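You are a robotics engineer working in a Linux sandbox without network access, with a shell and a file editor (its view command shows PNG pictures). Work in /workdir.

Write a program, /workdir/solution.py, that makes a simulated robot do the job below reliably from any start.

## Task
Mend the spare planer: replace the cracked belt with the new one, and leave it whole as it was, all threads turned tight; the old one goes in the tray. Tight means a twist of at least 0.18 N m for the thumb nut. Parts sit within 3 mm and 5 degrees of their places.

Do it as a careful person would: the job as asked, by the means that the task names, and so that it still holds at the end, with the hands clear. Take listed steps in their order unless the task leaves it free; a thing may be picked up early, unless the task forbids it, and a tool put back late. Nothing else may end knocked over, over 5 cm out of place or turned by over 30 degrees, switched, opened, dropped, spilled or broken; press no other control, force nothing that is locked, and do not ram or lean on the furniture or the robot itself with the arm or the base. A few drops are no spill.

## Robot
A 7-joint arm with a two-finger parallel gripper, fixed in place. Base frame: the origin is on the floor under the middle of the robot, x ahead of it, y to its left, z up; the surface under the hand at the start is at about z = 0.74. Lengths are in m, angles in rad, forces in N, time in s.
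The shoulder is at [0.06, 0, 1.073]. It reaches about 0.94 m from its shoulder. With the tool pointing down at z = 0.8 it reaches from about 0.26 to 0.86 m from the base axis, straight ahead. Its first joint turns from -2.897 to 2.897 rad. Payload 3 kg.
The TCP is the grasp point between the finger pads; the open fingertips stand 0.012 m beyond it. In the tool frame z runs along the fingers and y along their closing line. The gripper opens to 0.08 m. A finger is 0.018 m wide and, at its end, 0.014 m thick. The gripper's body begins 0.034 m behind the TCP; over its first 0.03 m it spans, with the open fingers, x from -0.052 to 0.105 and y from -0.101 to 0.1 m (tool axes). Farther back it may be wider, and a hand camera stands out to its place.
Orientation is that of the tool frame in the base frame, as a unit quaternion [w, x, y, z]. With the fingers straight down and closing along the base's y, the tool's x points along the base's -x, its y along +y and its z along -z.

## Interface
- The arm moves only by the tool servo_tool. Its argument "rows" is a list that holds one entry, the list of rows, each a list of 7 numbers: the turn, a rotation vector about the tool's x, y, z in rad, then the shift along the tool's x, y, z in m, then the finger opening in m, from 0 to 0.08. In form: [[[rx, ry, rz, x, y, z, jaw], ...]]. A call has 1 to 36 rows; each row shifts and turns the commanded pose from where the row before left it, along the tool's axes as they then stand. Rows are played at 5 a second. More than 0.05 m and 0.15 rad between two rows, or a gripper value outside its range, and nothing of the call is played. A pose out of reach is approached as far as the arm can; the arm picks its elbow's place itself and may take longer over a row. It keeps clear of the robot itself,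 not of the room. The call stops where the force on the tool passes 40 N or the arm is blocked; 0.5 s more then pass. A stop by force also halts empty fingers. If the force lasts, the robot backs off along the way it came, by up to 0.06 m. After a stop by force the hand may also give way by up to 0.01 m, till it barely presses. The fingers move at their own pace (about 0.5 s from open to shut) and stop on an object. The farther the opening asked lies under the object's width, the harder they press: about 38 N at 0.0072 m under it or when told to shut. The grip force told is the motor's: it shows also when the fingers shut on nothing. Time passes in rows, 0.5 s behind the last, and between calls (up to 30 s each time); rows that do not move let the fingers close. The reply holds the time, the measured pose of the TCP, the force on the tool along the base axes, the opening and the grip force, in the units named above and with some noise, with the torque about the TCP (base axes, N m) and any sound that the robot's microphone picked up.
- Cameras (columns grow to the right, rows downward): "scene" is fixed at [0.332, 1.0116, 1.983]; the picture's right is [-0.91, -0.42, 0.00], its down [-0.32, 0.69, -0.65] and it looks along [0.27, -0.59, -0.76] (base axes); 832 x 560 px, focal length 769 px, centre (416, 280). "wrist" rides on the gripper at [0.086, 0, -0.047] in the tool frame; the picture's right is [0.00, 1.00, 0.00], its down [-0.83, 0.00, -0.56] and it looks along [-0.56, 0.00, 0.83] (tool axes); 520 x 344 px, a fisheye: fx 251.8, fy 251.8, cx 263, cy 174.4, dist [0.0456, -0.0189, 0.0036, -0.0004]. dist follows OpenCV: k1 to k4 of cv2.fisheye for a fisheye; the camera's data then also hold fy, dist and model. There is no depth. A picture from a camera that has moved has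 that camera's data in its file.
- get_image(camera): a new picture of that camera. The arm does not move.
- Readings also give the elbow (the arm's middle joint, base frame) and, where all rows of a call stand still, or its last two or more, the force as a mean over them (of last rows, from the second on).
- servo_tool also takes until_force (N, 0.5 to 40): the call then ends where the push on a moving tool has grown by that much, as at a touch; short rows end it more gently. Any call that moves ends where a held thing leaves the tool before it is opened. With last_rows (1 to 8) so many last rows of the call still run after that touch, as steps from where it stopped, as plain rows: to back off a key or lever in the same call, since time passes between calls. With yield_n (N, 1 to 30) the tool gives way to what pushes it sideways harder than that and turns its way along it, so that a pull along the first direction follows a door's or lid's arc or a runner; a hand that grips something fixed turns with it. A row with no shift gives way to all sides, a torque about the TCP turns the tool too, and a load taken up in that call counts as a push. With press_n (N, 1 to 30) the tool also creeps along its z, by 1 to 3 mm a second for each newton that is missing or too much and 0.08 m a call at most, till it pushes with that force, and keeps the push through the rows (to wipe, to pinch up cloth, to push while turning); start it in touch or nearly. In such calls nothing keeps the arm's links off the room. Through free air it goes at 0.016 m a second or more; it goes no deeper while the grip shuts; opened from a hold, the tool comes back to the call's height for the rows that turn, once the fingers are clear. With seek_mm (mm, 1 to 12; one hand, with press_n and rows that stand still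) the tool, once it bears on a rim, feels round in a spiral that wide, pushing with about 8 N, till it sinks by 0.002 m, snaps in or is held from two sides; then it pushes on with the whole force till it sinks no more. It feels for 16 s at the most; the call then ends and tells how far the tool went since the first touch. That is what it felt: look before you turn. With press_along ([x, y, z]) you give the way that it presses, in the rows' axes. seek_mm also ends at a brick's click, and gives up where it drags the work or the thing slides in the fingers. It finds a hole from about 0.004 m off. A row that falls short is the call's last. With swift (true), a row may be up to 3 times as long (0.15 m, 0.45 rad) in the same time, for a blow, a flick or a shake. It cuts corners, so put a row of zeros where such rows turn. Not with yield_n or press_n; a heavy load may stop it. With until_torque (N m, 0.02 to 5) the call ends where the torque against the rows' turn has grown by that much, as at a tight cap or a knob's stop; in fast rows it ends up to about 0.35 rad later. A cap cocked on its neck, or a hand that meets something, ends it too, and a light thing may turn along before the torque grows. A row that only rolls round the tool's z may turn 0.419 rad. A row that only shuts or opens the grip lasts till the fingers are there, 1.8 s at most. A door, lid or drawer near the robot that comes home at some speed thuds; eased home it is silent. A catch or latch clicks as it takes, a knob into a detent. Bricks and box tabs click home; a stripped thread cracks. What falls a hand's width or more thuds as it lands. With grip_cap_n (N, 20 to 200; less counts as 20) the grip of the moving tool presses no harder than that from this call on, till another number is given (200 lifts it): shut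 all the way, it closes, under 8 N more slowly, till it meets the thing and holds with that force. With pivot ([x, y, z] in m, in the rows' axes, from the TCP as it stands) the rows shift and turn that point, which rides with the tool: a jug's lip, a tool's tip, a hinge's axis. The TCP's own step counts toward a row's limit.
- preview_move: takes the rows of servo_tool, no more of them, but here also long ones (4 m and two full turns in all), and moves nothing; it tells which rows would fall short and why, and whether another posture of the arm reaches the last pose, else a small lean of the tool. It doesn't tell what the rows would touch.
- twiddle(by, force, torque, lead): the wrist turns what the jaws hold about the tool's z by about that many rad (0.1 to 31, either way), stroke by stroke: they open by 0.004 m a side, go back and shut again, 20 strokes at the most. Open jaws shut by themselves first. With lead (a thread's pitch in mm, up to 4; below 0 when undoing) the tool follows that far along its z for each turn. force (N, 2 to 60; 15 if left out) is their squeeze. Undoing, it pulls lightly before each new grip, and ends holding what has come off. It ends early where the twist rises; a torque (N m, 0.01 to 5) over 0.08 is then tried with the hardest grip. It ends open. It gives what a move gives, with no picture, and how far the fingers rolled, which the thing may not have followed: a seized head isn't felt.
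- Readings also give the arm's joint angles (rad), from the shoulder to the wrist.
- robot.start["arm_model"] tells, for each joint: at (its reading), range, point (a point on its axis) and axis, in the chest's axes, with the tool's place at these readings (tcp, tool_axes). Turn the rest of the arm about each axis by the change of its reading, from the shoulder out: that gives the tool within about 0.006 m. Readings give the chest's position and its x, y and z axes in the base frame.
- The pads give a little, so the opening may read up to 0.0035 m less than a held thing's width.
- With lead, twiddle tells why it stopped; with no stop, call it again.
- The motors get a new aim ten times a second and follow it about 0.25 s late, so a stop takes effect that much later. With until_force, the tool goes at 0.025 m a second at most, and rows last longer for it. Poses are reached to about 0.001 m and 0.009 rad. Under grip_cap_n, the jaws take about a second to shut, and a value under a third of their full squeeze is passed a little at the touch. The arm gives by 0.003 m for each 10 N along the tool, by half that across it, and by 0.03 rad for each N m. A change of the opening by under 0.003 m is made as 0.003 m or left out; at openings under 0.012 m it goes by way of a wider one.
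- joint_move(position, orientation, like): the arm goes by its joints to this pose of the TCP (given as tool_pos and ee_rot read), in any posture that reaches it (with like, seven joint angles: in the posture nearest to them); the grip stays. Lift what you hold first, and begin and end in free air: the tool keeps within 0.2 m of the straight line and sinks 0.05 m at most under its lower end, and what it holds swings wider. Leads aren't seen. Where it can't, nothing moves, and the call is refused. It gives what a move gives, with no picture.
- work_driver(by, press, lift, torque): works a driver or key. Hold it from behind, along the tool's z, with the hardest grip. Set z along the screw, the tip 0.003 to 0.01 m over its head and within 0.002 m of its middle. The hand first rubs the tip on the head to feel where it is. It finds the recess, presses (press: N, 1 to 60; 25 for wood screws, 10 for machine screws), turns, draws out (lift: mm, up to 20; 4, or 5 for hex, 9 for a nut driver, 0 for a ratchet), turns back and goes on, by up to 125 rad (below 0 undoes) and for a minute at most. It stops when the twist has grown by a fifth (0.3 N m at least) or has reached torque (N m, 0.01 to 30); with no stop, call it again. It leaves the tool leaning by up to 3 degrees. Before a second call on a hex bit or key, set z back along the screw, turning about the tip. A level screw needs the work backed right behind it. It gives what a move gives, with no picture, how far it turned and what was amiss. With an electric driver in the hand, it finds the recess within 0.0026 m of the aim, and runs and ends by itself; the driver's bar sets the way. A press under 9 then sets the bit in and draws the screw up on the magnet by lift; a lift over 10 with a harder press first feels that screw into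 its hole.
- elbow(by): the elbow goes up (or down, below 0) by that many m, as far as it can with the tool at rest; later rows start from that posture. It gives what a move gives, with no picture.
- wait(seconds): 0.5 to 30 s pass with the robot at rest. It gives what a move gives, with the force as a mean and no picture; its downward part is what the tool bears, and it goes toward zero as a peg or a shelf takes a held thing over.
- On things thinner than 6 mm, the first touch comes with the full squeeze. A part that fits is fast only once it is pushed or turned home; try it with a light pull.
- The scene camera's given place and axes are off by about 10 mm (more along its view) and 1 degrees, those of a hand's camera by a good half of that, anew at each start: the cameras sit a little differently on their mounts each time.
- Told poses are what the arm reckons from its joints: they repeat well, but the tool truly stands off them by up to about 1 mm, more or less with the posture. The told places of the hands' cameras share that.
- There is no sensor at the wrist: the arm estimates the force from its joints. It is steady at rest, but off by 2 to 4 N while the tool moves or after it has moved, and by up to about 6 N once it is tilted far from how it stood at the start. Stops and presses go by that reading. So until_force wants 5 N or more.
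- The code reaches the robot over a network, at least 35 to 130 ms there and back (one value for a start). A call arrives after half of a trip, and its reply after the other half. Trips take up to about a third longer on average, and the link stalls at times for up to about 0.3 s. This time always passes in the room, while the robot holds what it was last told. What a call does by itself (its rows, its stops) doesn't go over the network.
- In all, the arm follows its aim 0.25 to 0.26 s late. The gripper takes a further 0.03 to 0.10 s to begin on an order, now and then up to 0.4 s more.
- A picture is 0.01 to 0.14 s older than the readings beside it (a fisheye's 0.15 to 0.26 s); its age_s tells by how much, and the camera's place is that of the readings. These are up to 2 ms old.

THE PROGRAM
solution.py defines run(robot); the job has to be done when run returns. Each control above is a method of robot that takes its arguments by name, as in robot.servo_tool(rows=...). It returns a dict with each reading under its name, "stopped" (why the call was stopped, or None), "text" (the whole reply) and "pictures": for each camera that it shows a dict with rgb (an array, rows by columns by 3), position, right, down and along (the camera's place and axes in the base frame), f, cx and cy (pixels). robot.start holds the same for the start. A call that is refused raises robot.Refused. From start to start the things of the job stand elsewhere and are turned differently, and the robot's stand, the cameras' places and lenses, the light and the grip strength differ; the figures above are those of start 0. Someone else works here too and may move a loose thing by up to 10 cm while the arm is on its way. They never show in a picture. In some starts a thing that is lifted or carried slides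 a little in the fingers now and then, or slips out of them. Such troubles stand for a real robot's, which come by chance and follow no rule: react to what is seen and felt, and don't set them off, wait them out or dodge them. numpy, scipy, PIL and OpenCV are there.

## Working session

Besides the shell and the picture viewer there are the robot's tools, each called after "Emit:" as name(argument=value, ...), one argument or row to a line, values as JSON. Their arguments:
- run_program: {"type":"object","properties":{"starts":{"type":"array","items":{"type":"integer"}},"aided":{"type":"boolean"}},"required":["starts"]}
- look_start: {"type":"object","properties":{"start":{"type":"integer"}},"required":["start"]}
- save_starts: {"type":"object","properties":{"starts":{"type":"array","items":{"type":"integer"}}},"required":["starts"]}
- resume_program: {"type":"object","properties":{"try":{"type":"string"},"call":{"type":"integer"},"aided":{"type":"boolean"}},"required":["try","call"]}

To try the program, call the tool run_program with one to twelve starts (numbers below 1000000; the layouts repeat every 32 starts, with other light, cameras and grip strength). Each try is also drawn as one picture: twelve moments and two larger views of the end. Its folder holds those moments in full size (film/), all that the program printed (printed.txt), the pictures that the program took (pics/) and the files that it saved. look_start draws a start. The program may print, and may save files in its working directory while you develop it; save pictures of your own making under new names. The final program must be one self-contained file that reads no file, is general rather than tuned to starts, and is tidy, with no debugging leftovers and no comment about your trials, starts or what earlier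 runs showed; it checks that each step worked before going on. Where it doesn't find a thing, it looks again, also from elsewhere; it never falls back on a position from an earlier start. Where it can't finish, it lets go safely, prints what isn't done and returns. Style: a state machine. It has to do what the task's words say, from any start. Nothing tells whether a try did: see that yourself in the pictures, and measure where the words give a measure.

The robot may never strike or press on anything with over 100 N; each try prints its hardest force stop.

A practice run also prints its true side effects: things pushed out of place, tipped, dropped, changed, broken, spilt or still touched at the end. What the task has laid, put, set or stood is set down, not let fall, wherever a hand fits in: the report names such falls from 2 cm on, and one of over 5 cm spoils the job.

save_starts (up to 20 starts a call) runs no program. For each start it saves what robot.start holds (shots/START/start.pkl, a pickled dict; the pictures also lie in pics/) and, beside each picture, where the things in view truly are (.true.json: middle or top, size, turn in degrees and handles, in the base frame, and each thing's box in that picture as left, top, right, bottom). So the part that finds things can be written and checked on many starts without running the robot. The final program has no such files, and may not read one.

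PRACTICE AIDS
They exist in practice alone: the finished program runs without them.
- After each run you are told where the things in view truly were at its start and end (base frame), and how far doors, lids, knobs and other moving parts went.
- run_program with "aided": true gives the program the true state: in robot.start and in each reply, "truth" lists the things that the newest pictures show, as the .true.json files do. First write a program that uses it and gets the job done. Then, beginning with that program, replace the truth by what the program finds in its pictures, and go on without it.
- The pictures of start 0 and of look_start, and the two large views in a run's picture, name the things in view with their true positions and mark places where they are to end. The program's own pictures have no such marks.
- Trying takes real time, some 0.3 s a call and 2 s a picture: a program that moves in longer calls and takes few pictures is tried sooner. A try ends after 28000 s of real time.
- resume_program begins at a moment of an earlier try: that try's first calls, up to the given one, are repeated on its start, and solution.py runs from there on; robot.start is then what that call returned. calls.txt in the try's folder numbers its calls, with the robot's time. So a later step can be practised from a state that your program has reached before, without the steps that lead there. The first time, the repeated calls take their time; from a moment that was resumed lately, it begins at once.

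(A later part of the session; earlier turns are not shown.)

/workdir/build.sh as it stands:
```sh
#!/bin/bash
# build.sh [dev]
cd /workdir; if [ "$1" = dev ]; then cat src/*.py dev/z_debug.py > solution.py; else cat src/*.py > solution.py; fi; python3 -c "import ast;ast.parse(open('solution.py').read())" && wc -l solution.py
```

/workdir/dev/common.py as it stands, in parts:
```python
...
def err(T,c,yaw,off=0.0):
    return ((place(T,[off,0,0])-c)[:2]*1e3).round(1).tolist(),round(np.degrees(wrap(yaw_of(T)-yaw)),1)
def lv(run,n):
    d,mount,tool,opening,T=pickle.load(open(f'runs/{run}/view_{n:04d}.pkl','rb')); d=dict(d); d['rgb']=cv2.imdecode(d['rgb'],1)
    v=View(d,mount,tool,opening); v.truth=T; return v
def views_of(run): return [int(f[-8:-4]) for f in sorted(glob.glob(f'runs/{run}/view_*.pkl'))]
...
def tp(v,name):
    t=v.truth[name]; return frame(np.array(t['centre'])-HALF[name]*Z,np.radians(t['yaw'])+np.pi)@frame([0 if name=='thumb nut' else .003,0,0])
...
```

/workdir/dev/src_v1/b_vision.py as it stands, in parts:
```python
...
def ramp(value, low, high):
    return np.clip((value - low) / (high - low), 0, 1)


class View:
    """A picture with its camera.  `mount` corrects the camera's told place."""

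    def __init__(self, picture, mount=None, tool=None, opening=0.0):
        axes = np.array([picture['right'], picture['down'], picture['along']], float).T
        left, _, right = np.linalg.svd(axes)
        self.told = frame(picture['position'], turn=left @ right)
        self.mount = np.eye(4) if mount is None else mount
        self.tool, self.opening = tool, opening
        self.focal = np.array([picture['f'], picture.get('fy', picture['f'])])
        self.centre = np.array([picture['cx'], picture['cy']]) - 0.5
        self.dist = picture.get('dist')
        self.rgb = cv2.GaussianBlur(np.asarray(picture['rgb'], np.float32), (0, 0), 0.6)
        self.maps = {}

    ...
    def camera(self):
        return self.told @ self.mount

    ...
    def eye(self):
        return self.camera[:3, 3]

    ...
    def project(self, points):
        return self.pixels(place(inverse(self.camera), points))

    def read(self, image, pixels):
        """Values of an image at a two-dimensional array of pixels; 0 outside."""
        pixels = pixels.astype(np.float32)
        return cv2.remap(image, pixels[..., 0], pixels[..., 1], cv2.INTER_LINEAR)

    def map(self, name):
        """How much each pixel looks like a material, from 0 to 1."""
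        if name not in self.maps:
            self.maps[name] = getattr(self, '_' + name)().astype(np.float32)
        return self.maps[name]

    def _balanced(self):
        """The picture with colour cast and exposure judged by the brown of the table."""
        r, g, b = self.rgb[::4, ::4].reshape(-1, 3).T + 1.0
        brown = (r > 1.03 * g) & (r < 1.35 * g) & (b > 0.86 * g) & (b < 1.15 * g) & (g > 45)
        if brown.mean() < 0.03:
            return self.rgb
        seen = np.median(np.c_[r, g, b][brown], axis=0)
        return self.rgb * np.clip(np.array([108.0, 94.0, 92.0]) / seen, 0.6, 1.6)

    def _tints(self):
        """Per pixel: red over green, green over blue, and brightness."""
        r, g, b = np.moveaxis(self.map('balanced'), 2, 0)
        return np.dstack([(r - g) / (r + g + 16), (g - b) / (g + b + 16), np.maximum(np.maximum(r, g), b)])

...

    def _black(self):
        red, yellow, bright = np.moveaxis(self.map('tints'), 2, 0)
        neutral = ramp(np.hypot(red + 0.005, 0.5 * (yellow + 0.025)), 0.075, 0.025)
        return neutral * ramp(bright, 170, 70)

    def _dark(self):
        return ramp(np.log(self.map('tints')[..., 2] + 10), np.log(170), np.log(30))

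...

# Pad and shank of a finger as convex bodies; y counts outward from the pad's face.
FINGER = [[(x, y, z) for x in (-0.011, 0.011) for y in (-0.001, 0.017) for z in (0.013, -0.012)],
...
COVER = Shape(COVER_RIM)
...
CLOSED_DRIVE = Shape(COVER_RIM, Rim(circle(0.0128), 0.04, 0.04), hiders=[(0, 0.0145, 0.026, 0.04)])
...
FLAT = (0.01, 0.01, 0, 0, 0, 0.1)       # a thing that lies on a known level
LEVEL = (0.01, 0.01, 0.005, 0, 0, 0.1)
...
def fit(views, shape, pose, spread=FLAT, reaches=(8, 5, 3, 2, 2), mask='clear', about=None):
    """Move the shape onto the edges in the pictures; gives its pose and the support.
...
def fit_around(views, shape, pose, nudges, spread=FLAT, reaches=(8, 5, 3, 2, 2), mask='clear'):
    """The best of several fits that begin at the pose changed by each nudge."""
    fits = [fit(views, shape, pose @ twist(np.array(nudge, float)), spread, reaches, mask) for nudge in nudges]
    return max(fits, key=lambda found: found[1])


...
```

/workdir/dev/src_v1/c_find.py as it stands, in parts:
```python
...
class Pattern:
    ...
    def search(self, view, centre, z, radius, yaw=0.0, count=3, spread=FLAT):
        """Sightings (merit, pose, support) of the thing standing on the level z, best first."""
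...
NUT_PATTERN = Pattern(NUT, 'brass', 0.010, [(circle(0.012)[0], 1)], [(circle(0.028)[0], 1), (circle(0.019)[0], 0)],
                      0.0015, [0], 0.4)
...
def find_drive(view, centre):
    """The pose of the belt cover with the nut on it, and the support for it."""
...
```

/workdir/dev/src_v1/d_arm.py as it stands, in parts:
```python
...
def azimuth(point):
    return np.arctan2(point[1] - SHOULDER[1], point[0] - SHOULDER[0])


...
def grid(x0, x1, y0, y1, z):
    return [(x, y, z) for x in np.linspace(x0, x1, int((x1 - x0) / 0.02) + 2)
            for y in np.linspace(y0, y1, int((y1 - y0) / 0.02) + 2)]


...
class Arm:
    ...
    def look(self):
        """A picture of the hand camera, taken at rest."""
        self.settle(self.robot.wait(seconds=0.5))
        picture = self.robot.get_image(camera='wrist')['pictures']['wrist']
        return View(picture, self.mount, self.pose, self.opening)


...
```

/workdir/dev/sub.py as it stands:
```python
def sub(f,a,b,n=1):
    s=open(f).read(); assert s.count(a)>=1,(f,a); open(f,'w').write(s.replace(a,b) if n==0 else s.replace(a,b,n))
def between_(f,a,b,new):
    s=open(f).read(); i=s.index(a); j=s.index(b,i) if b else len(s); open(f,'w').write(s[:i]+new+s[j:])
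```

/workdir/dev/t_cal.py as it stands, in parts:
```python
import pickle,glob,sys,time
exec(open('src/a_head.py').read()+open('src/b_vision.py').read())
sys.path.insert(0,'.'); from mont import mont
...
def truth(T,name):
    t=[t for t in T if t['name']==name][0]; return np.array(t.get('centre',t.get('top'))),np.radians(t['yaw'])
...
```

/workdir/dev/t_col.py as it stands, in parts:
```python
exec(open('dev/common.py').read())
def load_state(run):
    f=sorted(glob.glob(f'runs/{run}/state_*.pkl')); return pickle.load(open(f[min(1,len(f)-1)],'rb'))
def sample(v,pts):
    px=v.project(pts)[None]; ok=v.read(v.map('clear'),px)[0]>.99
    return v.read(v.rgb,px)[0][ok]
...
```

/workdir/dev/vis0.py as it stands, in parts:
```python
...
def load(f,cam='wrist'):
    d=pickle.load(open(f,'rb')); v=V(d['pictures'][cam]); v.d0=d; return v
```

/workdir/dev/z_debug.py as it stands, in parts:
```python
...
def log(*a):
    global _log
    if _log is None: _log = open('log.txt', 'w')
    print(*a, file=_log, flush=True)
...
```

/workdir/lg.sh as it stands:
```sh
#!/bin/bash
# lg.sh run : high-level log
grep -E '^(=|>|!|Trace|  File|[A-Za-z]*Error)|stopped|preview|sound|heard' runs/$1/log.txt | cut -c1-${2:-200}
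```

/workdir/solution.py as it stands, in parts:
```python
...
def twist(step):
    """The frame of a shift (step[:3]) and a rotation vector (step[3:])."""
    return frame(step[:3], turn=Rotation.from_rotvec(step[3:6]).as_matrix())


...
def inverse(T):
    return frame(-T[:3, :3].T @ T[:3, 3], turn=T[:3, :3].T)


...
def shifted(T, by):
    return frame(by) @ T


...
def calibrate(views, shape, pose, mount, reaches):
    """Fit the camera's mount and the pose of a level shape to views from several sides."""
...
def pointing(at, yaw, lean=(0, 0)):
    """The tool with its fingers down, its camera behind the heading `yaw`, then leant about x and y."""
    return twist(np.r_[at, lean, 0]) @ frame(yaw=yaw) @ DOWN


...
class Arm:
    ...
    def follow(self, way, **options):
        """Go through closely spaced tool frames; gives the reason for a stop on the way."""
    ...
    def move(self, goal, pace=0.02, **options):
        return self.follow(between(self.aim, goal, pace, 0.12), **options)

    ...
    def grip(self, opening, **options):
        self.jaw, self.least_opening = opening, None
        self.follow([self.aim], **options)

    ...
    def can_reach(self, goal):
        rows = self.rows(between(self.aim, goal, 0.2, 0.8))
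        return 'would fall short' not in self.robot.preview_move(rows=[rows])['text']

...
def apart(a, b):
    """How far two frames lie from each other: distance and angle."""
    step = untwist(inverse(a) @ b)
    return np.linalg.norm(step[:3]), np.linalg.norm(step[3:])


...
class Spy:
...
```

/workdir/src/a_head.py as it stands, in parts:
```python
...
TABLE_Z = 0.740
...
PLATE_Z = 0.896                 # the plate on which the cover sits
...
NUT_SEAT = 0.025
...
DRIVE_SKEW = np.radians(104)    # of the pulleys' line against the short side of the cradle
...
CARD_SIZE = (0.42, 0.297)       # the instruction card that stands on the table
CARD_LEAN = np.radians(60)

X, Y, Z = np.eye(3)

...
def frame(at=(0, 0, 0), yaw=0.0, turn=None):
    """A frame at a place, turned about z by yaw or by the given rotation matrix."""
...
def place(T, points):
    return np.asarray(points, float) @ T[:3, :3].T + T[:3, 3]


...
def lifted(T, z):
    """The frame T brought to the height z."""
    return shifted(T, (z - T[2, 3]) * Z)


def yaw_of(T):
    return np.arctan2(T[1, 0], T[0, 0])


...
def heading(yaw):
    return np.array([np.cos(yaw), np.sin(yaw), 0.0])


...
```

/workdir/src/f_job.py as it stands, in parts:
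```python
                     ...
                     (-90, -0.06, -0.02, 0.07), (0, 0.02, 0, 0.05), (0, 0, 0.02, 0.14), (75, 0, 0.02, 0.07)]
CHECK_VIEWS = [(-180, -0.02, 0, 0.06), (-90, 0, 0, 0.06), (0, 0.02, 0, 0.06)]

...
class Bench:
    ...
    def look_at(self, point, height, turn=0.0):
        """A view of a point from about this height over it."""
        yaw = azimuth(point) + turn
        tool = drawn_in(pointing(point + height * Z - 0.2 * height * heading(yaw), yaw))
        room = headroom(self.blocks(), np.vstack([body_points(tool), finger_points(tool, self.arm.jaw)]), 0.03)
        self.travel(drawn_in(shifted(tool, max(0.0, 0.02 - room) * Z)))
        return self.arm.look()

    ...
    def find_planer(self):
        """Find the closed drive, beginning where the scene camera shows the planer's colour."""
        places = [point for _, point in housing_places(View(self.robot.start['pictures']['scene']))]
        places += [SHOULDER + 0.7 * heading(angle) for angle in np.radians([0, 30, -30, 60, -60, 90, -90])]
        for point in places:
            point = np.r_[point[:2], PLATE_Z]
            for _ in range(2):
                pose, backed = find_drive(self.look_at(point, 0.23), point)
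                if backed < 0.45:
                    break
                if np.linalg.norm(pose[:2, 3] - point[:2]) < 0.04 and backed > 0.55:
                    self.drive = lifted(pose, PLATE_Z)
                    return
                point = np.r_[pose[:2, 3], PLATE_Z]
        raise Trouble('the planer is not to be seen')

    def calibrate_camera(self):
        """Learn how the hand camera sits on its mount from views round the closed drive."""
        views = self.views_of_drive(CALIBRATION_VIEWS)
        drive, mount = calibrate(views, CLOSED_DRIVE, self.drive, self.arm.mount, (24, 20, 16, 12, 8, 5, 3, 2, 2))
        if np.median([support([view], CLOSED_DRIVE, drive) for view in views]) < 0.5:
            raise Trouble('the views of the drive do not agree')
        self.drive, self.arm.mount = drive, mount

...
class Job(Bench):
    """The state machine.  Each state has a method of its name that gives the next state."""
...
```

View /workdir/v/a.png

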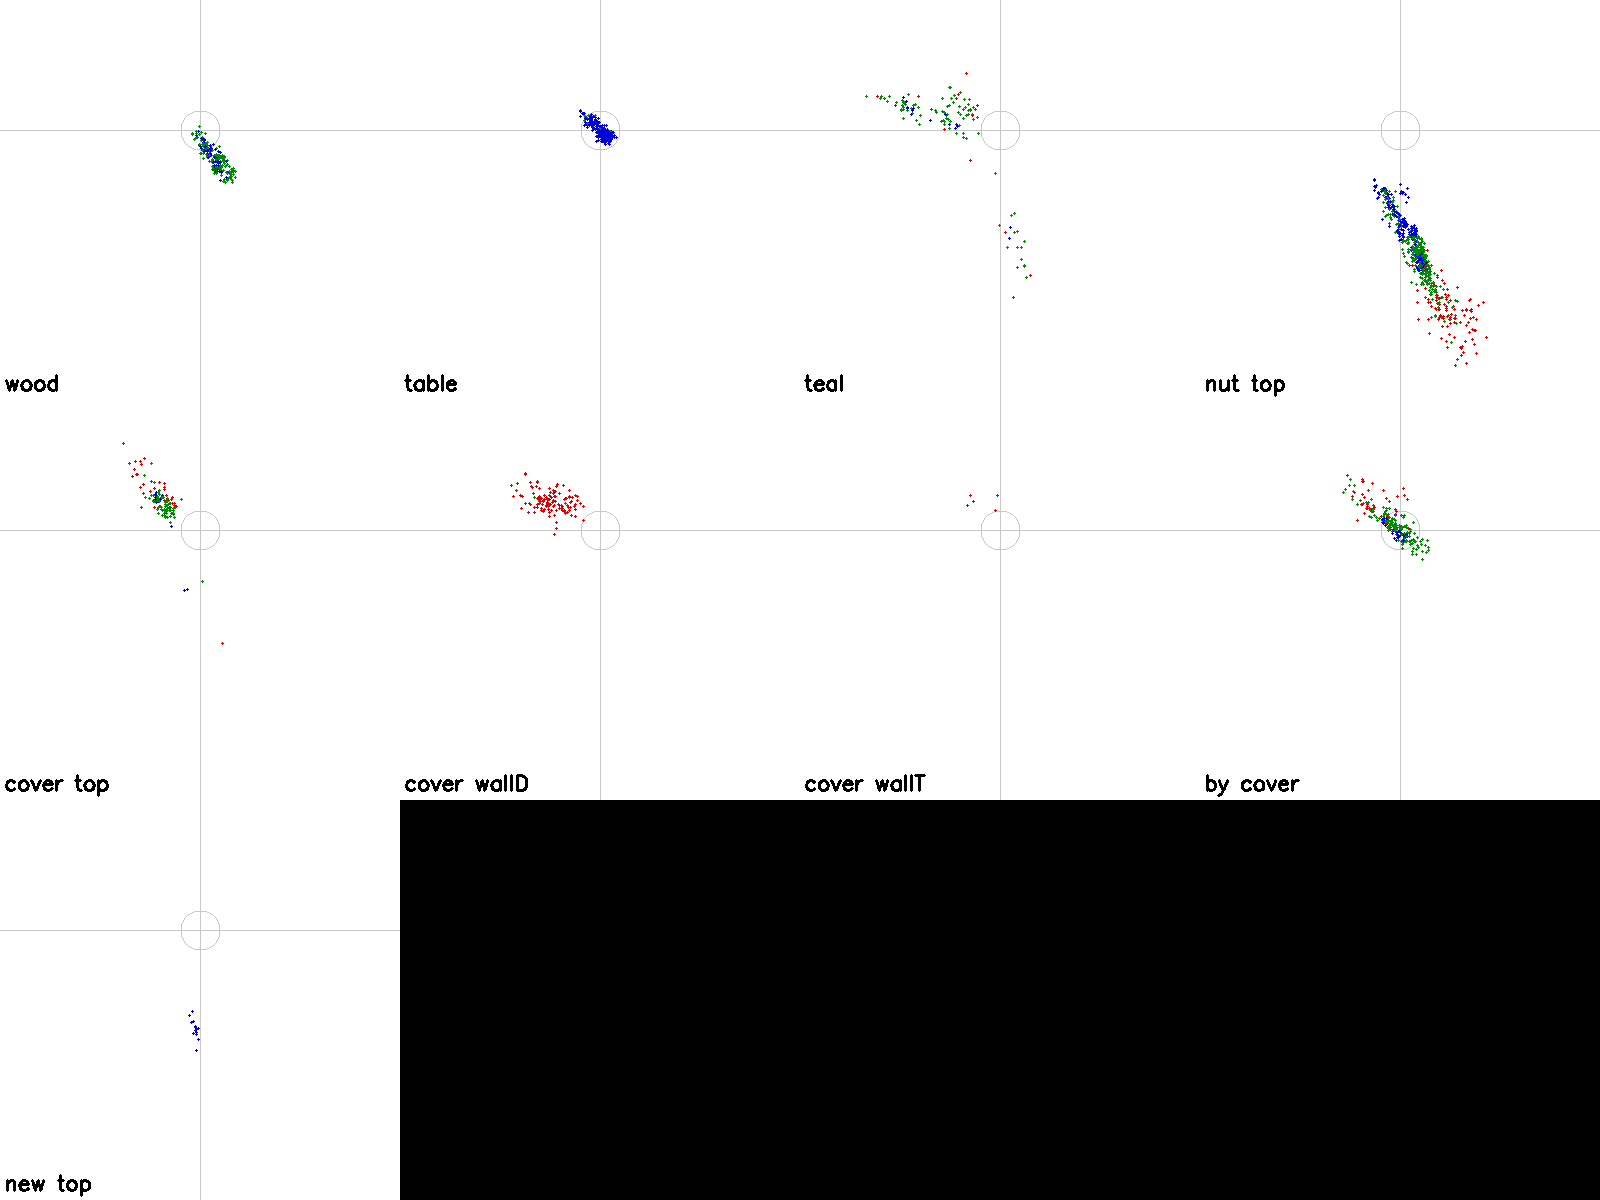

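```bash
cd /workdir && cat > /tmp/e.py <<'EOF'
exec(open('dev/sub.py').read())
f='src/b_vision.py'
between_(f,'class View:','        axes = np.array','''TABLE_COLOUR = np.array([108.0, 94.0, 92.0])


def colour_gains(rgb):
    """Gains that undo a camera's cast and exposure, judged by the commonest brown: that of the table."""
    pixels = rgb[10:-80:2, 60:-60:2].reshape(-1, 3) + 1.0
    pixels = pixels[(pixels[:, 1] > 40) & (pixels[:, 1] < 190)]
    hues = np.log(pixels[:, ::2] / pixels[:, 1:2] / TABLE_COLOUR[::2] * TABLE_COLOUR[1])
    counts, reds, blues = np.histogram2d(*hues.T, bins=44, range=[(-0.22, 0.22)] * 2)
    red, blue = np.unravel_index(cv2.GaussianBlur(counts, (0, 0), 1.5).argmax(), counts.shape)
    table = pixels[np.linalg.norm(hues - [reds[red], blues[blue]] - 0.005, axis=1) < 0.05]
    return TABLE_COLOUR / np.median(table, axis=0) if len(table) else np.ones(3)


class View:
    """A picture with its camera.  `mount` corrects the camera's told place and `gains` its colours."""

    def __init__(self, picture, mount=None, gains=1.0, tool=None, opening=0.0):
''')
sub(f,"        self.tool, self.opening = tool, opening\n        self.focal","        self.gains, self.tool, self.opening = gains, tool, opening\n        self.focal")
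between_(f,'    def _balanced','    def _tints','')
sub(f,"np.moveaxis(self.map('balanced'), 2, 0)","np.moveaxis(self.rgb * self.gains, 2, 0)")
between_(f,'    def _black','    def _dark','''    def _black(self):
        red, yellow, bright = np.moveaxis(self.map('tints'), 2, 0)
        return ramp(red + yellow, 0.03, -0.035) * ramp(yellow - red, 0.07, 0.025) * ramp(bright, 170, 70)

''')
sub('src/d_arm.py',"        self.mount = np.eye(4)\n","        self.mount, self.gains = np.eye(4), np.ones(3)\n")
sub('src/d_arm.py',"View(picture, self.mount, self.pose","View(picture, self.mount, self.gains, self.pose")
sub('dev/z_debug.py',"View(picture, self.mount, self.pose","View(picture, self.mount, self.gains, self.pose")
sub('src/f_job.py',"""                pose, backed = find_drive(self.look_at(point, 0.23), point)
""","""                view = self.look_at(point, 0.23)
                view.gains = self.arm.gains = colour_gains(view.rgb)
                pose, backed = find_drive(view, point)
""")
sub('dev/common.py',"    v=View(d,mount,tool,opening); v.truth=T; return v","""    v=View(d,mount,1.0,tool,opening); v.truth=T
    if run not in GAINS: GAINS[run]=colour_gains(v.rgb) if n==views_of(run)[0] else lv(run,views_of(run)[0]).gains
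    v.gains=GAINS[run]; return v
GAINS={}""")
EOF
python3 /tmp/e.py; cat > dev/t_col3.py <<'EOF'
__name__='x'; exec(open('dev/t_col.py').read())
def old_black(v):
    red, yellow, bright = np.moveaxis(v.map('tints'), 2, 0)
    return (ramp(np.hypot(red + 0.005, 0.5 * (yellow + 0.025)), 0.075, 0.025) * ramp(bright, 170, 70)).astype(np.float32)
R={}
for d in sorted(glob.glob('runs/02[0-2]_*')):
    run=d[5:]; s=load_state(run)
    if run=='022_start30': continue
    D=s['drive']; C=lifted(D,TABLE_Z)@frame(yaw=-DRIVE_SKEW); tab=place(C,grid(-.28,-.17,-.15,.15,0)); a=[]
    for n in views_of(run)[:10]:
        v=lv(run,n); v.mount=s['mount']; a.append(sample(v,tab))
    t=np.median(np.vstack(a),0)*v.gains
    print(run,t.round(),end=' | ')
    for n in views_of(run):
        v=lv(run,n); v.mount=s['mount']; t=v.truth.get('belt cover')
        if t is None or t['tilt']>1 or np.linalg.norm(v.eye-t['centre'])>.26 or not 0<v.project(np.array(t['centre']))[1]<300 or not 60<v.project(np.array(t['centre']))[0]<460: continue
        T=tp(v,'belt cover')
        if min(abs(T[2,3]-.74),abs(T[2,3]-.896))>.002: continue
        new=fit([v],COVER,T,FLAT,(3,2))[1]; v.maps['black']=old_black(v); old=fit([v],COVER,T,FLAT,(3,2))[1]
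        R.setdefault('T' if T[2,3]<.8 else 'D',[]).append((new,old,run,n))
print()
for k,l in R.items():
    a=np.array([x[:2] for x in l]); print(k,len(a),np.percentile(a,[1,5,25,50,75],axis=0).T.round(2)); print([(round(x[0],2),round(x[1],2),x[2][2:],x[3]) for x in sorted(l)[:12]])
EOF
python3 dev/t_col3.py
```

```text
020_start1 [135. 119. 118.] | 020_start2 [129. 118. 123.] | 020_start3 [110.  91.  84.] | 020_start4 [138. 123. 126.] | 020_start5 [115. 104. 107.] | 020_start6 [129. 119. 124.] | 021_start10 [126. 102.  90.] | 021_start11 [113. 101. 102.] | 021_start13 [121. 108. 106.] | 021_start14 [107.  95.  95.] | 021_start15 [131. 121. 126.] | 021_start16 [131. 112. 107.] | 021_start17 [111.  98.  98.] | 021_start7 [111.  98.  98.] | 021_start8 [135. 123. 123.] | 021_start9 [126. 115. 119.] | 022_start15 [131. 121. 126.] | 022_start17 [111.  98.  98.] | 022_start18 [119. 106. 106.] | 022_start19 [125. 114. 117.] | 022_start20 [112.  99.  99.] | 022_start22 [119. 109. 113.] | 022_start23 [120. 109. 115.] | 022_start24 [119. 101.  95.] | 022_start25 [117. 104. 105.] | 022_start26 [130. 116. 116.] | 022_start27 [118. 108. 113.] | 
D 432 [[0.55 0.69 0.78 0.84 0.89]
 [0.34 0.4  0.54 0.64 0.76]]
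[(0.12, 0.73, '1_start10', 16), (0.46, 0.05, '2_start25', 179), (0.48, 0.7, '1_start10', 79), (0.54, 0.9, '1_start10', 75), (0.55, 0.77, '1_start10', 34), (0.55, 0.9, '1_start10', 28), (0.56, 0.78, '1_start10', 66), (0.56, 0.36, '2_start23', 186), (0.61, 0.77, '1_start11', 30), (0.62, 0.93, '1_start10', 31), (0.63, 0.56, '2_start19', 203), (0.63, 0.56, '1_start17', 30)]
T 65 [[0.34 0.65 0.74 0.81 0.91]
 [0.38 0.43 0.59 0.68 0.79]]
[(0.23, 0.76, '1_start10', 120), (0.4, 0.66, '1_start10', 99), (0.6, 0.4, '2_start23', 96), (0.64, 0.53, '1_start13', 131), (0.68, 0.85, '0_start3', 92), (0.69, 0.55, '0_start2', 92), (0.69, 0.37, '0_start4', 89), (0.7, 0.49, '2_start27', 90), (0.7, 0.39, '0_start6', 89), (0.71, 0.54, '2_start22', 171), (0.72, 0.58, '0_start5', 79), (0.72, 0.64, '0_start4', 166)]
```

```bash
cd /workdir && cat > /tmp/e.py <<'EOF'
exec(open('dev/sub.py').read())
f='src/b_vision.py'
between_(f,'TABLE_COLOUR =','class View:','')
sub(f,"# Pad and shank of a finger",'''def colour_gains(views, points):
    """Gains that undo the camera's cast and exposure, judged by the commonest colour at points of the table."""
    colours = []
    for view in views:
        pixels = view.project(points)[None]
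        colours.append(view.read(view.rgb, pixels)[view.read(view.map('clear'), pixels) > 0.99])
    colours = np.vstack(colours + [TABLE_COLOUR]) + 1.0
    hues = np.log(colours[:, ::2] / colours[:, 1:2])
    alike = np.linalg.norm(hues[:, None] - hues[None], axis=2) < 0.05
    return TABLE_COLOUR / np.median(colours[alike[alike.sum(1).argmax()]], axis=0)


# Pad and shank of a finger''')
sub('src/a_head.py',"CARD_LEAN = np.radians(60)\n","CARD_LEAN = np.radians(60)\nTABLE_COLOUR = np.array([108.0, 94.0, 92.0])\n")
sub('src/f_job.py',"colour_gains(view.rgb)","colour_gains([view], lifted(frame(point), TABLE_Z)[:3, 3] + AROUND)")
sub('src/f_job.py',"CHECK_VIEWS =","AROUND = np.array(grid(-0.3, 0.3, -0.3, 0.3, 0))\nCHECK_VIEWS =")
sub('dev/common.py',"GAINS[run]=colour_gains(v.rgb) if n==views_of(run)[0] else lv(run,views_of(run)[0]).gains","GAINS[run]=gains_of(run)")
sub('dev/common.py',"GAINS={}","""GAINS={}
def load_state(run):
    f=sorted(glob.glob(f'runs/{run}/state_*.pkl')); return pickle.load(open(f[min(1,len(f)-1)],'rb'))
def gains_of(run):
    GAINS[run]=1.0; s=load_state(run)
    if s['drive'] is None or run=='022_start30':
        v=lv(run,3); return colour_gains([v],np.r_[v.truth['belt cover']['centre'][:2],TABLE_Z]+AROUND)
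    C=lifted(s['drive'],TABLE_Z)@frame(yaw=-DRIVE_SKEW)
    return colour_gains([lv(run,n) for n in views_of(run) if n<34],place(C,grid(-.26,-.14,-.16,.16,0)))""")
EOF
python3 /tmp/e.py; cat > /tmp/t.py <<'EOF'
exec(open('dev/common.py').read())
for d in sorted(glob.glob('runs/02[0-2]_*')):
    run=d[5:]; v=lv(run,3); p=(v.tool[:3,3]+.046*heading(azimuth(v.tool[:3,3]))); p[2]=TABLE_Z
    g=colour_gains([v],p+AROUND); print(run[2:],(100*np.log(g/v.gains)).round(),end=' | ')
EOF
python3 /tmp/t.py; python3 dev/t_col3.py | tail -6
```

```text
0_start1 [26. 28. 29.] | 0_start2 [21. 25. 29.] | 0_start3 [22. 24. 27.] | 0_start4 [27. 25. 21.] | 0_start5 [14. 18. 22.] | 0_start6 [25. 31. 37.] | D 432 [[0.64 0.72 0.79 0.84 0.89]
 [0.4  0.49 0.64 0.72 0.82]]
[(0.5, 0.08, '2_start25', 179), (0.59, 0.39, '2_start23', 186), (0.62, 0.6, '1_start17', 30), (0.63, 0.8, '1_start11', 30), (0.64, 0.64, '2_start19', 203), (0.64, 0.75, '2_start25', 30), (0.64, 0.61, '2_start17', 30), (0.65, 0.46, '2_start25', 46), (0.65, 0.55, '2_start18', 197), (0.66, 0.61, '2_start19', 264), (0.66, 0.72, '2_start17', 250), (0.68, 0.82, '0_start5', 30)]
T 65 [[0.64 0.66 0.79 0.88 0.94]
 [0.58 0.6  0.71 0.77 0.84]]
[(0.64, 0.77, '2_start27', 90), (0.64, 0.66, '0_start5', 79), (0.65, 0.61, '2_start23', 96), (0.66, 0.59, '1_start13', 131), (0.67, 0.59, '2_start17', 93), (0.69, 0.57, '1_start10', 99), (0.7, 0.6, '0_start4', 89), (0.71, 0.72, '0_start3', 92), (0.72, 0.66, '0_start3', 183), (0.75, 0.76, '0_start1', 88), (0.75, 0.67, '0_start4', 166), (0.76, 0.69, '0_start3', 155)]Traceback (most recent call last):
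  File "/tmp/t.py", line 3, in <module>
    run=d[5:]; v=lv(run,3); p=(v.tool[:3,3]+.046*heading(azimuth(v.tool[:3,3]))); p[2]=TABLE_Z
                 ~~^^^^^^^
  File "<string>", line 9, in lv
FileNotFoundError: [Errno 2] No such file or directory: 'runs/021_start10/view_0003.pkl'
```

```bash
cd /workdir && cat > /tmp/e.py <<'EOF'
exec(open('dev/sub.py').read())
between_('src/c_find.py','def find_drive',None,'''def find_drive(view, centre):
    """The pose of the belt cover with the nut on it, and the support for it."""
    best = None, 0.0
    for _, nut, _ in NUT_PATTERN.search(view, centre, PLATE_Z + NUT_SEAT, 0.2, count=4):
        turns = [(0, 0, 0, 0, 0, yaw) for yaw in np.radians(np.arange(0, 360, 10))]
        pose, _ = fit_around([view], CLOSED_DRIVE, lifted(nut, PLATE_Z), turns, LEVEL, (7, 5, 5, 3))
        found = fit_around([view], CLOSED_DRIVE, pose, turns[::18], LEVEL, (10, 7, 5, 3, 3, 2))
        best = max(best, found, key=lambda pair: pair[1])
    return best
''')
EOF
python3 /tmp/e.py; cat > /tmp/t.py <<'EOF'
exec(open('dev/common.py').read())
for d in sorted(glob.glob('runs/02[0-2]_*')):
    run=d[5:]
    for n in views_of(run)[:2]:
        v=lv(run,n)
        if 'belt cover' not in v.truth or abs(v.tool[2,3]-PLATE_Z-.23)>.02: continue
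        T=tp(v,'belt cover'); p=(v.tool[:3,3]+.046*heading(azimuth(v.tool[:3,3]))); p[2]=TABLE_Z
        g0=v.gains; v.gains=colour_gains([v],p+AROUND); t=time.time(); P,b=find_drive(v,p)
        print(run[2:],n,(100*np.log(v.gains/g0)).round(),round(b,2),err(P,T[:3,3],yaw_of(T)),round((P[2,3]-PLATE_Z)*1e3),'off',round(np.linalg.norm(p[:2]-T[:2,3])*1e3),f'{time.time()-t:.1f}s')
EOF
python3 /tmp/t.py
```

```text
0_start1 3 [26. 28. 29.] 0.99 ([-1.0, -1.7], 0.2) 7 off 73 0.8s
0_start1 6 [20. 22. 23.] 0.95 ([-1.4, -1.8], 0.3) 8 off 2 0.9s
0_start2 3 [21. 25. 29.] 0.85 ([0.2, -3.1], -0.1) -4 off 97 0.6s
0_start2 6 [13. 11.  9.] 0.91 ([0.6, -3.3], 0.3) -3 off 3 0.9s
0_start3 3 [22. 24. 27.] 0.97 ([0.3, -1.6], -0.4) 0 off 68 0.9s
0_start3 6 [19. 22. 26.] 0.95 ([0.5, -1.8], -0.4) 1 off 2 0.6s
0_start4 3 [27. 25. 21.] 0.89 ([-2.1, -3.3], 0.1) 4 off 112 0.9s
0_start4 6 [16. 17. 18.] 0.89 ([-2.4, -3.2], 0.0) 4 off 3 0.6s
0_start5 3 [14. 18. 22.] 0.87 ([5.8, -1.8], -0.2) -2 off 110 0.6s
0_start5 6 [19. 22. 25.] 0.92 ([5.6, -1.9], -0.1) -2 off 6 0.6s
0_start6 3 [25. 31. 37.] 0.93 ([3.2, -4.5], 0.1) -7 off 100 0.3s
0_start6 6 [10. 15. 20.] 0.93 ([3.7, -4.3], 0.1) -6 off 6 0.6sTraceback (most recent call last):
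  File "/tmp/t.py", line 9, in <module>
    print(run[2:],n,(100*np.log(v.gains/g0)).round(),round(b,2),err(P,T[:3,3],yaw_of(T)),round((P[2,3]-PLATE_Z)*1e3),'off',round(np.linalg.norm(p[:2]-T[:2,3])*1e3),f'{time.time()-t:.1f}s')
                                                                ~~~^^^^^^^^^^^^^^^^^^^^^
  File "<string>", line 7, in err
  File "<string>", line 66, in place
TypeError: 'NoneType' object is not subscriptable
```

```bash
cd /workdir && sed -i "s/t=time.time(); P,b=find_drive(v,p)/t=time.time(); P,b=find_drive(v,p)\n        if P is None: print(run,n,'NONE',np.linalg.norm(p[:2]-T[:2,3]),(100*np.log(v.gains\/g0)).round()); continue/" /tmp/t.py; python3 /tmp/t.py | tail -n +13 | cut -c1-100 | paste - - | cut -c1-200
```

```text
021_start10 4 NONE 0.5806508104171609 [23. 17.  8.]	1_start10 7 [15. 19. 25.] 0.87 ([-0.2, -0.1], -0.3) -9 off 78 0.9s
1_start11 3 [11. 12. 16.] 0.92 ([8.2, 1.6], 0.3) 2 off 123 0.6s	1_start11 6 [11. 12. 13.] 0.89 ([7.6, 2.8], 0.5) 4 off 8 0.9s
1_start13 3 [17. 16. 16.] 0.91 ([-9.8, 7.3], -0.3) 16 off 58 1.2s	1_start13 6 [21. 21. 21.] 0.91 ([-9.1, 7.8], -0.3) 16 off 11 0.6s
1_start14 3 [6. 7. 8.] 0.93 ([1.5, 1.7], -0.4) 3 off 123 0.6s	1_start14 6 [14. 15. 16.] 0.91 ([1.7, 2.5], -0.1) 1 off 2 1.1s
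1_start15 3 [22. 26. 31.] 0.95 ([9.7, 7.4], -0.2) -5 off 52 0.6s	1_start15 6 [ 6. 11. 18.] 0.94 ([9.9, 7.1], -0.2) -4 off 12 0.6s
1_start16 3 [24. 23. 21.] 0.9 ([-3.0, -5.0], -0.2) 7 off 86 0.9s	1_start16 6 [9. 9. 8.] 0.96 ([-2.2, -5.0], -0.2) 6 off 5 0.6s
1_start17 3 [10. 10. 12.] 0.84 ([-2.4, -1.5], 1.1) -3 off 100 0.8s	1_start17 6 [4. 5. 7.] 0.87 ([-0.0, -0.7], 1.1) -4 off 2 1.1s
1_start7 3 [ 7.  8. 10.] 0.91 ([-6.3, -5.7], 0.5) 2 off 116 0.6s	1_start7 6 [19. 20. 21.] 0.88 ([-5.2, -6.5], 0.5) 3 off 8 0.6s
1_start8 3 [31. 36. 37.] 0.87 ([0.4, 2.4], 0.2) -2 off 82 0.9s	1_start8 6 [10. 13. 14.] 0.94 ([0.2, 2.3], 0.1) -2 off 3 1.1s
1_start9 3 [22. 24. 27.] 0.89 ([-2.0, -4.9], 0.1) 8 off 73 0.6s	1_start9 6 [7. 6. 5.] 0.93 ([-2.1, -4.9], 0.1) 8 off 6 0.8s
2_start15 3 [22. 26. 30.] 0.96 ([9.7, 7.4], -0.2) -5 off 52 0.6s	2_start15 6 [ 6. 11. 17.] 0.92 ([10.0, 7.1], -0.1) -4 off 12 0.6s
2_start17 3 [10. 10. 12.] 0.88 ([-2.3, -1.7], 1.1) -3 off 100 0.9s	2_start17 6 [3. 4. 6.] 0.83 ([0.3, -0.9], 1.2) -5 off 3 1.1s
2_start18 3 [14. 14. 15.] 0.95 ([-3.2, -3.9], -0.2) 3 off 59 0.6s	2_start18 6 [13. 14. 15.] 0.89 ([-3.8, -3.8], -0.2) 3 off 5 0.6s
2_start19 3 [20. 23. 28.] 0.81 ([7.2, 3.8], -0.5) -12 off 94 0.6s	2_start19 6 [16. 19. 23.] 0.92 ([5.7, 4.1], -0.1) -12 off 9 0.6s
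2_start20 3 [10. 12. 13.] 0.93 ([1.1, -0.8], 0.1) -14 off 32 0.8s	2_start22 3 [15. 18. 22.] 0.92 ([2.3, -3.0], -0.6) -2 off 53 0.8s
2_start22 6 [12. 11.  9.] 0.93 ([1.8, -2.5], -0.6) -2 off 4 0.9s	2_start23 3 [17. 21. 27.] 0.95 ([1.3, -1.8], -0.5) 6 off 103 0.6s
2_start23 6 [12. 15. 19.] 0.87 ([0.9, -2.1], -0.4) 5 off 3 0.6s	2_start24 3 [16. 15. 13.] 0.97 ([-2.3, -1.1], 0.2) 1 off 64 0.9s
2_start24 6 [11. 11.  9.] 0.88 ([-2.8, -0.9], 0.2) 0 off 3 0.9s	2_start25 3 [15. 17. 20.] 0.8 ([2.2, 0.3], -0.7) 5 off 83 0.6s
2_start25 6 [13. 14. 17.] 0.87 ([1.4, 0.3], -0.5) 4 off 3 0.6s	2_start26 3 [26. 28. 30.] 0.88 ([1.7, -1.4], 0.5) -3 off 132 0.6s
2_start26 6 [21. 22. 21.] 0.87 ([2.5, -0.3], 0.7) -2 off 2 0.8s	2_start27 3 [16. 19. 24.] 0.91 ([1.7, 1.9], 0.0) -6 off 97 0.6s
2_start27 6 [8. 7. 5.] 0.93 ([1.4, 2.2], 0.1) -6 off 3 0.8s	2_start30 3 [2. 3. 2.] 0.98 ([-17.4, -1.2], -0.3) 19 off 68 0.6s
2_start30 6 [-14. -16. -17.] 0.91 ([-17.3, 0.0], -0.2) 19 off 17 0.8s	
```

```bash
cd /workdir && sed -n '/call 64/,/call 99/p' runs/022_start30/log.txt | grep -v pic | cut -c1-200 | tail -14; ./lg.sh 022_start22 170 | sed -n '8,40p'; grep -A12 'unscrew_nut' runs/022_start22/log.txt | sed -n '6,14p' | cut -c1-220
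```

```text
  #71 servo 17  t=115.4 p=[0.7804, 0.2004, 1.1261] F=[-1.3, -1.7, -0.1] w=0.0799
  #74 servo 11  t=119.4 p=[0.7144, 0.0003, 1.1255] F=[0.5, 0.2, -0.4] w=0.0799
  #77 servo 8  t=123.4 p=[0.6939, -0.1256, 1.1267] F=[-1.7, -0.1, 0.6] w=0.0799
  #80 servo 23  t=130.3 p=[0.6269, 0.3267, 1.1259] F=[0.0, -1.9, 0.0] w=0.0799
  #83 servo 33  t=139.2 p=[0.6285, -0.3269, 1.1239] F=[-1.1, -0.3, 0.5] w=0.0799
  #86 servo 36  t=148.6 p=[0.4479, 0.3385, 1.1268] F=[-0.9, -0.4, 0.0] w=0.0799
  #87 servo 12  t=151.6 p=[0.3862, 0.5651, 1.1268] F=[-1.9, -0.7, 1.0] w=0.0799
  #90 servo 36  t=160.6 p=[0.3884, -0.1497, 1.1236] F=[-1.2, -0.7, -0.4] w=0.0799
  #91 servo 21  t=165.4 p=[0.3879, -0.5663, 1.1248] F=[-2.4, -1.4, 1.5] w=0.0799
  #94 servo 36  t=174.7 p=[0.2037, 0.1208, 1.1267] F=[-0.3, -0.7, 0.7] w=0.0799
  #95 servo 28  t=181.6 p=[0.0598, 0.6539, 1.1272] F=[-0.4, -1.3, -0.3] w=0.0799
  #98 servo 36  t=189.1 p=[0.0591, 0.1079, 1.1262] F=[-0.5, -0.3, -0.3] w=0.0799 out of reach, approached as far as the arm can: row 28 (row 28: the arm would meet the robot's body; short by 0.01 m an
  #99 servo 5  t=190.8 p=[0.0593, 0.108, 1.166] F=[-1.9, -1.5, -2.1] w=0.0799
=== survey (call 99, cpu 8)
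> choose ('[792.6 33.1 936.0 yaw -15.6 lean [ 0. -0.]]', 0.649, 0.0)
> review_drive ('[792.7 33.2 896.0 yaw 104.6 tilt 0.0]', 0.75)
> review ('thumb nut', '[792.7 33.2 921.0 yaw 104.6 tilt 0.0]', 0.75)
  #51 twidd  {'by': -31, 'force': 20, 'torque': 0.8, 'lead': -1} t=242.7 p=[0.7935, 0.0331, 0.9478] F=[-0.3, 0.2, -2.3] w=0.0238 fingers rolled: -6.283 strokes: 3 stopped
  #54 servo 6  t=247.1 p=[0.7933, 0.0326, 0.9791] F=[-1.1, 1.8, -0.8] w=0.0 stopped in row 6: the held thing left the tool; the commanded pose is now the measured one
=== unscrew_nut (call 55, cpu 4)
> locate ('thumb nut', '[811.3 33.9 906.0 yaw 0.0 tilt 0.0]')
> choose ('[811.3 33.9 921.0 yaw 0.0 lean [ 0. -0.]]', 0.666, 0.0)
> locate ('thumb nut', '[819.8 282.3 740.0 yaw -0.0 tilt 0.0]')
> review ('thumb nut', '[819.8 282.3 740.0 yaw -0.0 tilt 0.0]', 0.38)
> choose ('[819.8 282.3 756.3 yaw 30.0 lean [ 4.5 -7.8]]', 0.703, 1.971238898038469)
> locate ('thumb nut', '[819.9 282.2 740.0 yaw -0.0 tilt 0.0]')
> review ('thumb nut', '[819.9 282.2 740.0 yaw -0.0 tilt 0.0]', 0.18)
> choose ('[819.9 282.2 756.3 yaw 30.0 lean [ 4.5 -7.8]]', 0.703, 1.971238898038469)
> locate ('thumb nut', '[820.3 282.6 740.0 yaw -0.0 tilt 0.0]')
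> review ('thumb nut', '[820.3 282.6 740.0 yaw -0.0 tilt 0.0]', 0.36)
> choose ('[820.3 282.6 756.3 yaw 30.0 lean [ 4.5 -7.8]]', 0.704, 1.971238898038469)
> locate ('thumb nut', '[820.2 282.3 740.0 yaw -0.0 tilt 0.0]')
> review ('thumb nut', '[820.2 282.3 740.0 yaw -0.0 tilt 0.0]', 0.2)
> choose ('[820.2 282.3 756.3 yaw 30.0 lean [ 4.5 -7.8]]', 0.703, 1.971238898038469)
> locate ('thumb nut', '[820.1 282.3 740.0 yaw -0.0 tilt 0.0]')
> review ('thumb nut', '[820.1 282.3 740.0 yaw -0.0 tilt 0.0]', 0.17)
=== unscrew_nut (call 151, cpu 6)
=== lift_cover (call 151, cpu 6)
> choose ('[793.5 30.3 915.0 yaw 104.6 lean [ 0. -0.]]', 0.648, 0.0)
> review_drive ('[792.6 33.1 896.0 yaw 104.5 tilt 0.0]', 0.82)
> review ('belt cover', '[792.6 33.1 896.0 yaw 104.5 tilt 0.0]', 0.82)
=== park_cover (call 160, cpu 6)
> choose ('[625.6 -98.2 759.0 yaw 0.5 lean [ 0. -0.]]', 0.498, '')
> inspect ('belt cover', 'tool on part', '[-1.6 0.0 18.4 yaw 360.9 lean [-0.   0.1]]', 'part', '[627.3 -98.0 790.0 yaw -0.1 tilt 0.2]', 0.83)
> choose ('[627.0 -98.2 758.4 yaw 1.3 lean [-0.   0.1]]', 0.5, '')
> clings ('belt cover', False)
> review ('belt cover', '[628.7 -97.5 740.0 yaw 0.8 tilt 0.0]', 0.82)
> review ('thumb nut', '[792.7 33.2 921.0 yaw 104.6 tilt 0.0]', 0.75)
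  #47 servo 4  t=70.7 p=[0.7926, 0.0326, 0.964] F=[-0.9, 0.7, 0.7] w=0.0449
  #48 servo 8 {'until_force': 8} t=72.9 p=[0.7928, 0.0328, 0.9356] F=[0.1, 1.2, -0.3] w=0.0449
  #49 twidd  {'by': -31, 'force': 20, 'torque': 0.8, 'lead': -1} t=138.5 p=[0.793, 0.0326, 0.9384] F=[-0.5, 0.9, -1.2] w=0.0389 fingers rolled: -16.232 strokes: 6
  #50 twidd  {'by': -31, 'force': 20, 'torque': 0.8, 'lead': -1} t=211.4 p=[0.7932, 0.0327, 0.9411] F=[-0.1, 0.9, -1.0] w=0.0377 fingers rolled: -15.882 strokes: 6
  #51 twidd  {'by': -31, 'force': 20, 'torque': 0.8, 'lead': -1} t=242.7 p=[0.7935, 0.0331, 0.9478] F=[-0.3, 0.2, -2.3] w=0.0238 fingers rolled: -6.283 strokes: 3 stopped: it has come off its thread and is still held
  #52 servo 1 {'grip_cap_n': 200} t=243.5 p=[0.7935, 0.0331, 0.9476] F=[-0.3, 0.4, -2.3] w=0.0235
  #53 servo 5 {'until_force': 12} t=245.1 p=[0.7932, 0.033, 0.9599] F=[-0.2, 1.1, -1.9] w=0.0235
--
```

```bash
cd /workdir && for s in 17 19 27; do echo "--- $s"; grep -n -B3 -A3 -E "left the tool" runs/022_start$s/log.txt | cut -c1-210 | grep -v '> choose'; done; grep -n -B6 -A3 "came down" runs/022_start18/log.txt | cut -c1-230
```

```text
--- 17
161-  #158 servo 4  t=389.5 p=[0.5258, -0.2461, 0.787] F=[0.3, 0.5, 1.6] w=0.0683
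162-  #159 servo 8 {'until_force': 8} t=391.6 p=[0.5259, -0.2457, 0.7593] F=[0.2, -0.4, 0.7] w=0.0683
163-  #160 servo 1 {'grip_cap_n': 22} t=393.2 p=[0.5258, -0.2457, 0.7594] F=[0.0, -0.5, 0.7] w=0.0483
164:  #161 servo 6  t=395.0 p=[0.5253, -0.2457, 0.7789] F=[0.6, -0.4, -0.8] w=0.0356 stopped in row 6: the held thing left the tool; the commanded pose is now the measured one
165-  #162 servo 5  t=396.6 p=[0.5252, -0.2457, 0.8188] F=[1.7, -0.2, 0.7] w=0.0
166-=== take_cover (call 162, cpu 6)
167-  #163 servo 9  t=399.0 p=[0.4895, -0.2253, 0.9603] F=[0.5, -0.9, -0.1] w=0.0
--- 19
177-  #175 servo 6  t=461.4 p=[0.5758, -0.0009, 0.7785] F=[0.4, -0.3, -0.8] w=0.0478
178-  #176 servo 2  t=462.5 p=[0.5762, -0.0011, 0.7936] F=[1.4, 0.9, -1.1] w=0.0478
179-=== fit_cover (call 176, cpu 7)
180:  #177 servo 19  t=464.0 p=[0.5952, 0.0143, 0.9062] F=[1.0, -0.2, 0.6] w=0.0216 stopped in row 4: the held thing left the tool; the commanded pose is now the measured one
181-! put_on: the part has slipped out of the fingers
182-  #178 servo 5  t=465.7 p=[0.5945, 0.0147, 0.9455] F=[0.1, 0.7, 0.9] w=0.0
183-=== take_cover (call 178, cpu 7)
--- 27
191-  #185 servo 7 {'until_force': 8} t=431.7 p=[0.377, 0.4064, 0.7555] F=[1.0, 0.2, 0.4] w=0.045
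192-  #186 servo 1 {'grip_cap_n': 200} t=432.6 p=[0.3769, 0.4064, 0.7555] F=[0.9, 0.1, 0.4] w=0.0234
193-  #187 servo 6  t=434.4 p=[0.3771, 0.406, 0.7754] F=[1.6, -0.8, -2.9] w=0.0234
194:  #188 servo 2  t=435.6 p=[0.377, 0.4065, 0.7899] F=[1.5, 0.0, -1.9] w=0.0 stopped in row 2: the held thing left the tool; the commanded pose is now the measured one
195-  #189 servo 5  t=437.1 p=[0.3772, 0.406, 0.8295] F=[0.6, 0.7, -1.9] w=0.0
196-=== take_nut (call 189, cpu 6)
197-  #190 servo 14  t=440.5 p=[0.3496, 0.3714, 0.9604] F=[0.8, 0.8, -1.2] w=0.0
```

```bash
cd /workdir
cat > /tmp/e.py <<'EOF'
exec(open('dev/sub.py').read())
f='src/f_job.py'
sub(f,"""                if backed < 0.45:
                    break
                if np.linalg.norm(pose[:2, 3] - point[:2]) < 0.04 and backed > 0.55:""","""                if backed < 0.45:
                    break
                if np.linalg.norm(pose[:2, 3] - point[:2]) < 0.04 and backed > 0.65:""")
sub(f,"""        drive, mount = calibrate(""","""        self.arm.gains = colour_gains(views, place(self.cradle, grid(-0.26, -0.14, -0.16, 0.16, 0)))
        for view in views:
            view.gains, view.maps = self.arm.gains, {}
        drive, mount = calibrate(""")
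EOF
python3 /tmp/e.py; cat > dev/z_probe.py <<'EOF'

def run(robot):
    j = Job(Spy(robot)); arm = j.arm
    try:
        j.find_planer(); j.calibrate_camera(); C = j.cradle; cy = yaw_of(C)
        arm.grip(0.03)
        def touch(tag, at, yaw, pitch, roll, way):
            T = pointing(place(C, at), cy + np.radians(yaw)) @ twist([0, 0, 0, 0, np.radians(pitch), 0]) @ twist([0, 0, 0, np.radians(roll), 0, 0])
            G = shifted(T, C[:3, :3] @ way)
            top = lifted(T, 0.92)
            arm.move(lifted(arm.aim, 0.92))
            if not arm.can_reach(top): log('PROBE', tag, yaw, pitch, roll, 'no reach'); return
            arm.move(top); arm.move(T)
            stop = arm.move(G, 0.004, until_force=5)
            log('PROBE', tag, yaw, pitch, roll, 'stop' if stop else 'free', (place(inverse(C), arm.pose[:3, 3]) * 1e3).round(1), 'err', np.round(apart(arm.pose, G)[1], 3), 'cam up' if arm.pose[2, 0] > 0 else 'cam down')
            arm.move(T)
        for pitch in (20, 30, 45, 60, -40, -50, -60, -75):
            touch('table', [-0.2, 0, 0.04 + 0.0011 * abs(pitch)], 90, pitch, 0, [0, 0, -0.03 - 0.0011 * abs(pitch)])
        for pitch in (-20, -30, -45, 40, 50, 60, 75):
            touch('table', [-0.2, 0, 0.04 + 0.0011 * abs(pitch)], 90, pitch, 0, [0, 0, -0.03 - 0.0011 * abs(pitch)])
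        for roll in (25, 35, 50):
            touch('table', [-0.22, 0, 0.04 + 0.0011 * roll], 0, 0, roll, [0, 0, -0.03 - 0.0011 * roll])
    except Exception:
        log(traceback.format_exc())
EOF
./build.sh dev; cat dev/z_probe.py >> solution.py
```

```text
1590 solution.py
```

Emit:
run_program(
  starts=[30],
  aided=true,
)

```text
start 30: the program ran to its end; ended at 41 s after 30 calls; force stops 0; side effects: none; picture: runs/023_start30/film.png
truly, at the start (base frame, m): belt middle [0.799, 0.139, 0.746], turned -106.0 degrees; belt cover middle [0.744, -0.12, 0.908], turned -76.0 degrees; thumb nut middle [0.743, -0.117, 0.928], turned -90.0 degrees; service scrap top [0.768, -0.41, 0.744], turned -88.0 degrees
truly, at the end (base frame, m): belt middle [0.799, 0.139, 0.746], turned -106.0 degrees; belt cover middle [0.744, -0.12, 0.908], turned -76.0 degrees; thumb nut middle [0.743, -0.117, 0.928], turned -90.0 degrees; service scrap top [0.768, -0.41, 0.744], turned -88.0 degrees; spare planer middle [0.792, -0.135, 0.846], turned -90.0 degrees; tray middle [0.768, -0.41, 0.755], turned -88.0 degrees
```

```bash
cd /workdir && grep -E "PROBE|calib|find_pl|Error|Trouble" runs/023_start30/log.txt
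```

```text
> find_planer [726.0 -117.1 896.0 yaw 103.8 tilt 0.0]
! calibrate_camera: the views of the drive do not agree
    j.find_planer(); j.calibrate_camera(); C = j.cradle; cy = yaw_of(C)
  File "solution.py", line 1035, in calibrate_camera
    raise Trouble('the views of the drive do not agree')
<run_path>.Trouble: the views of the drive do not agree
```

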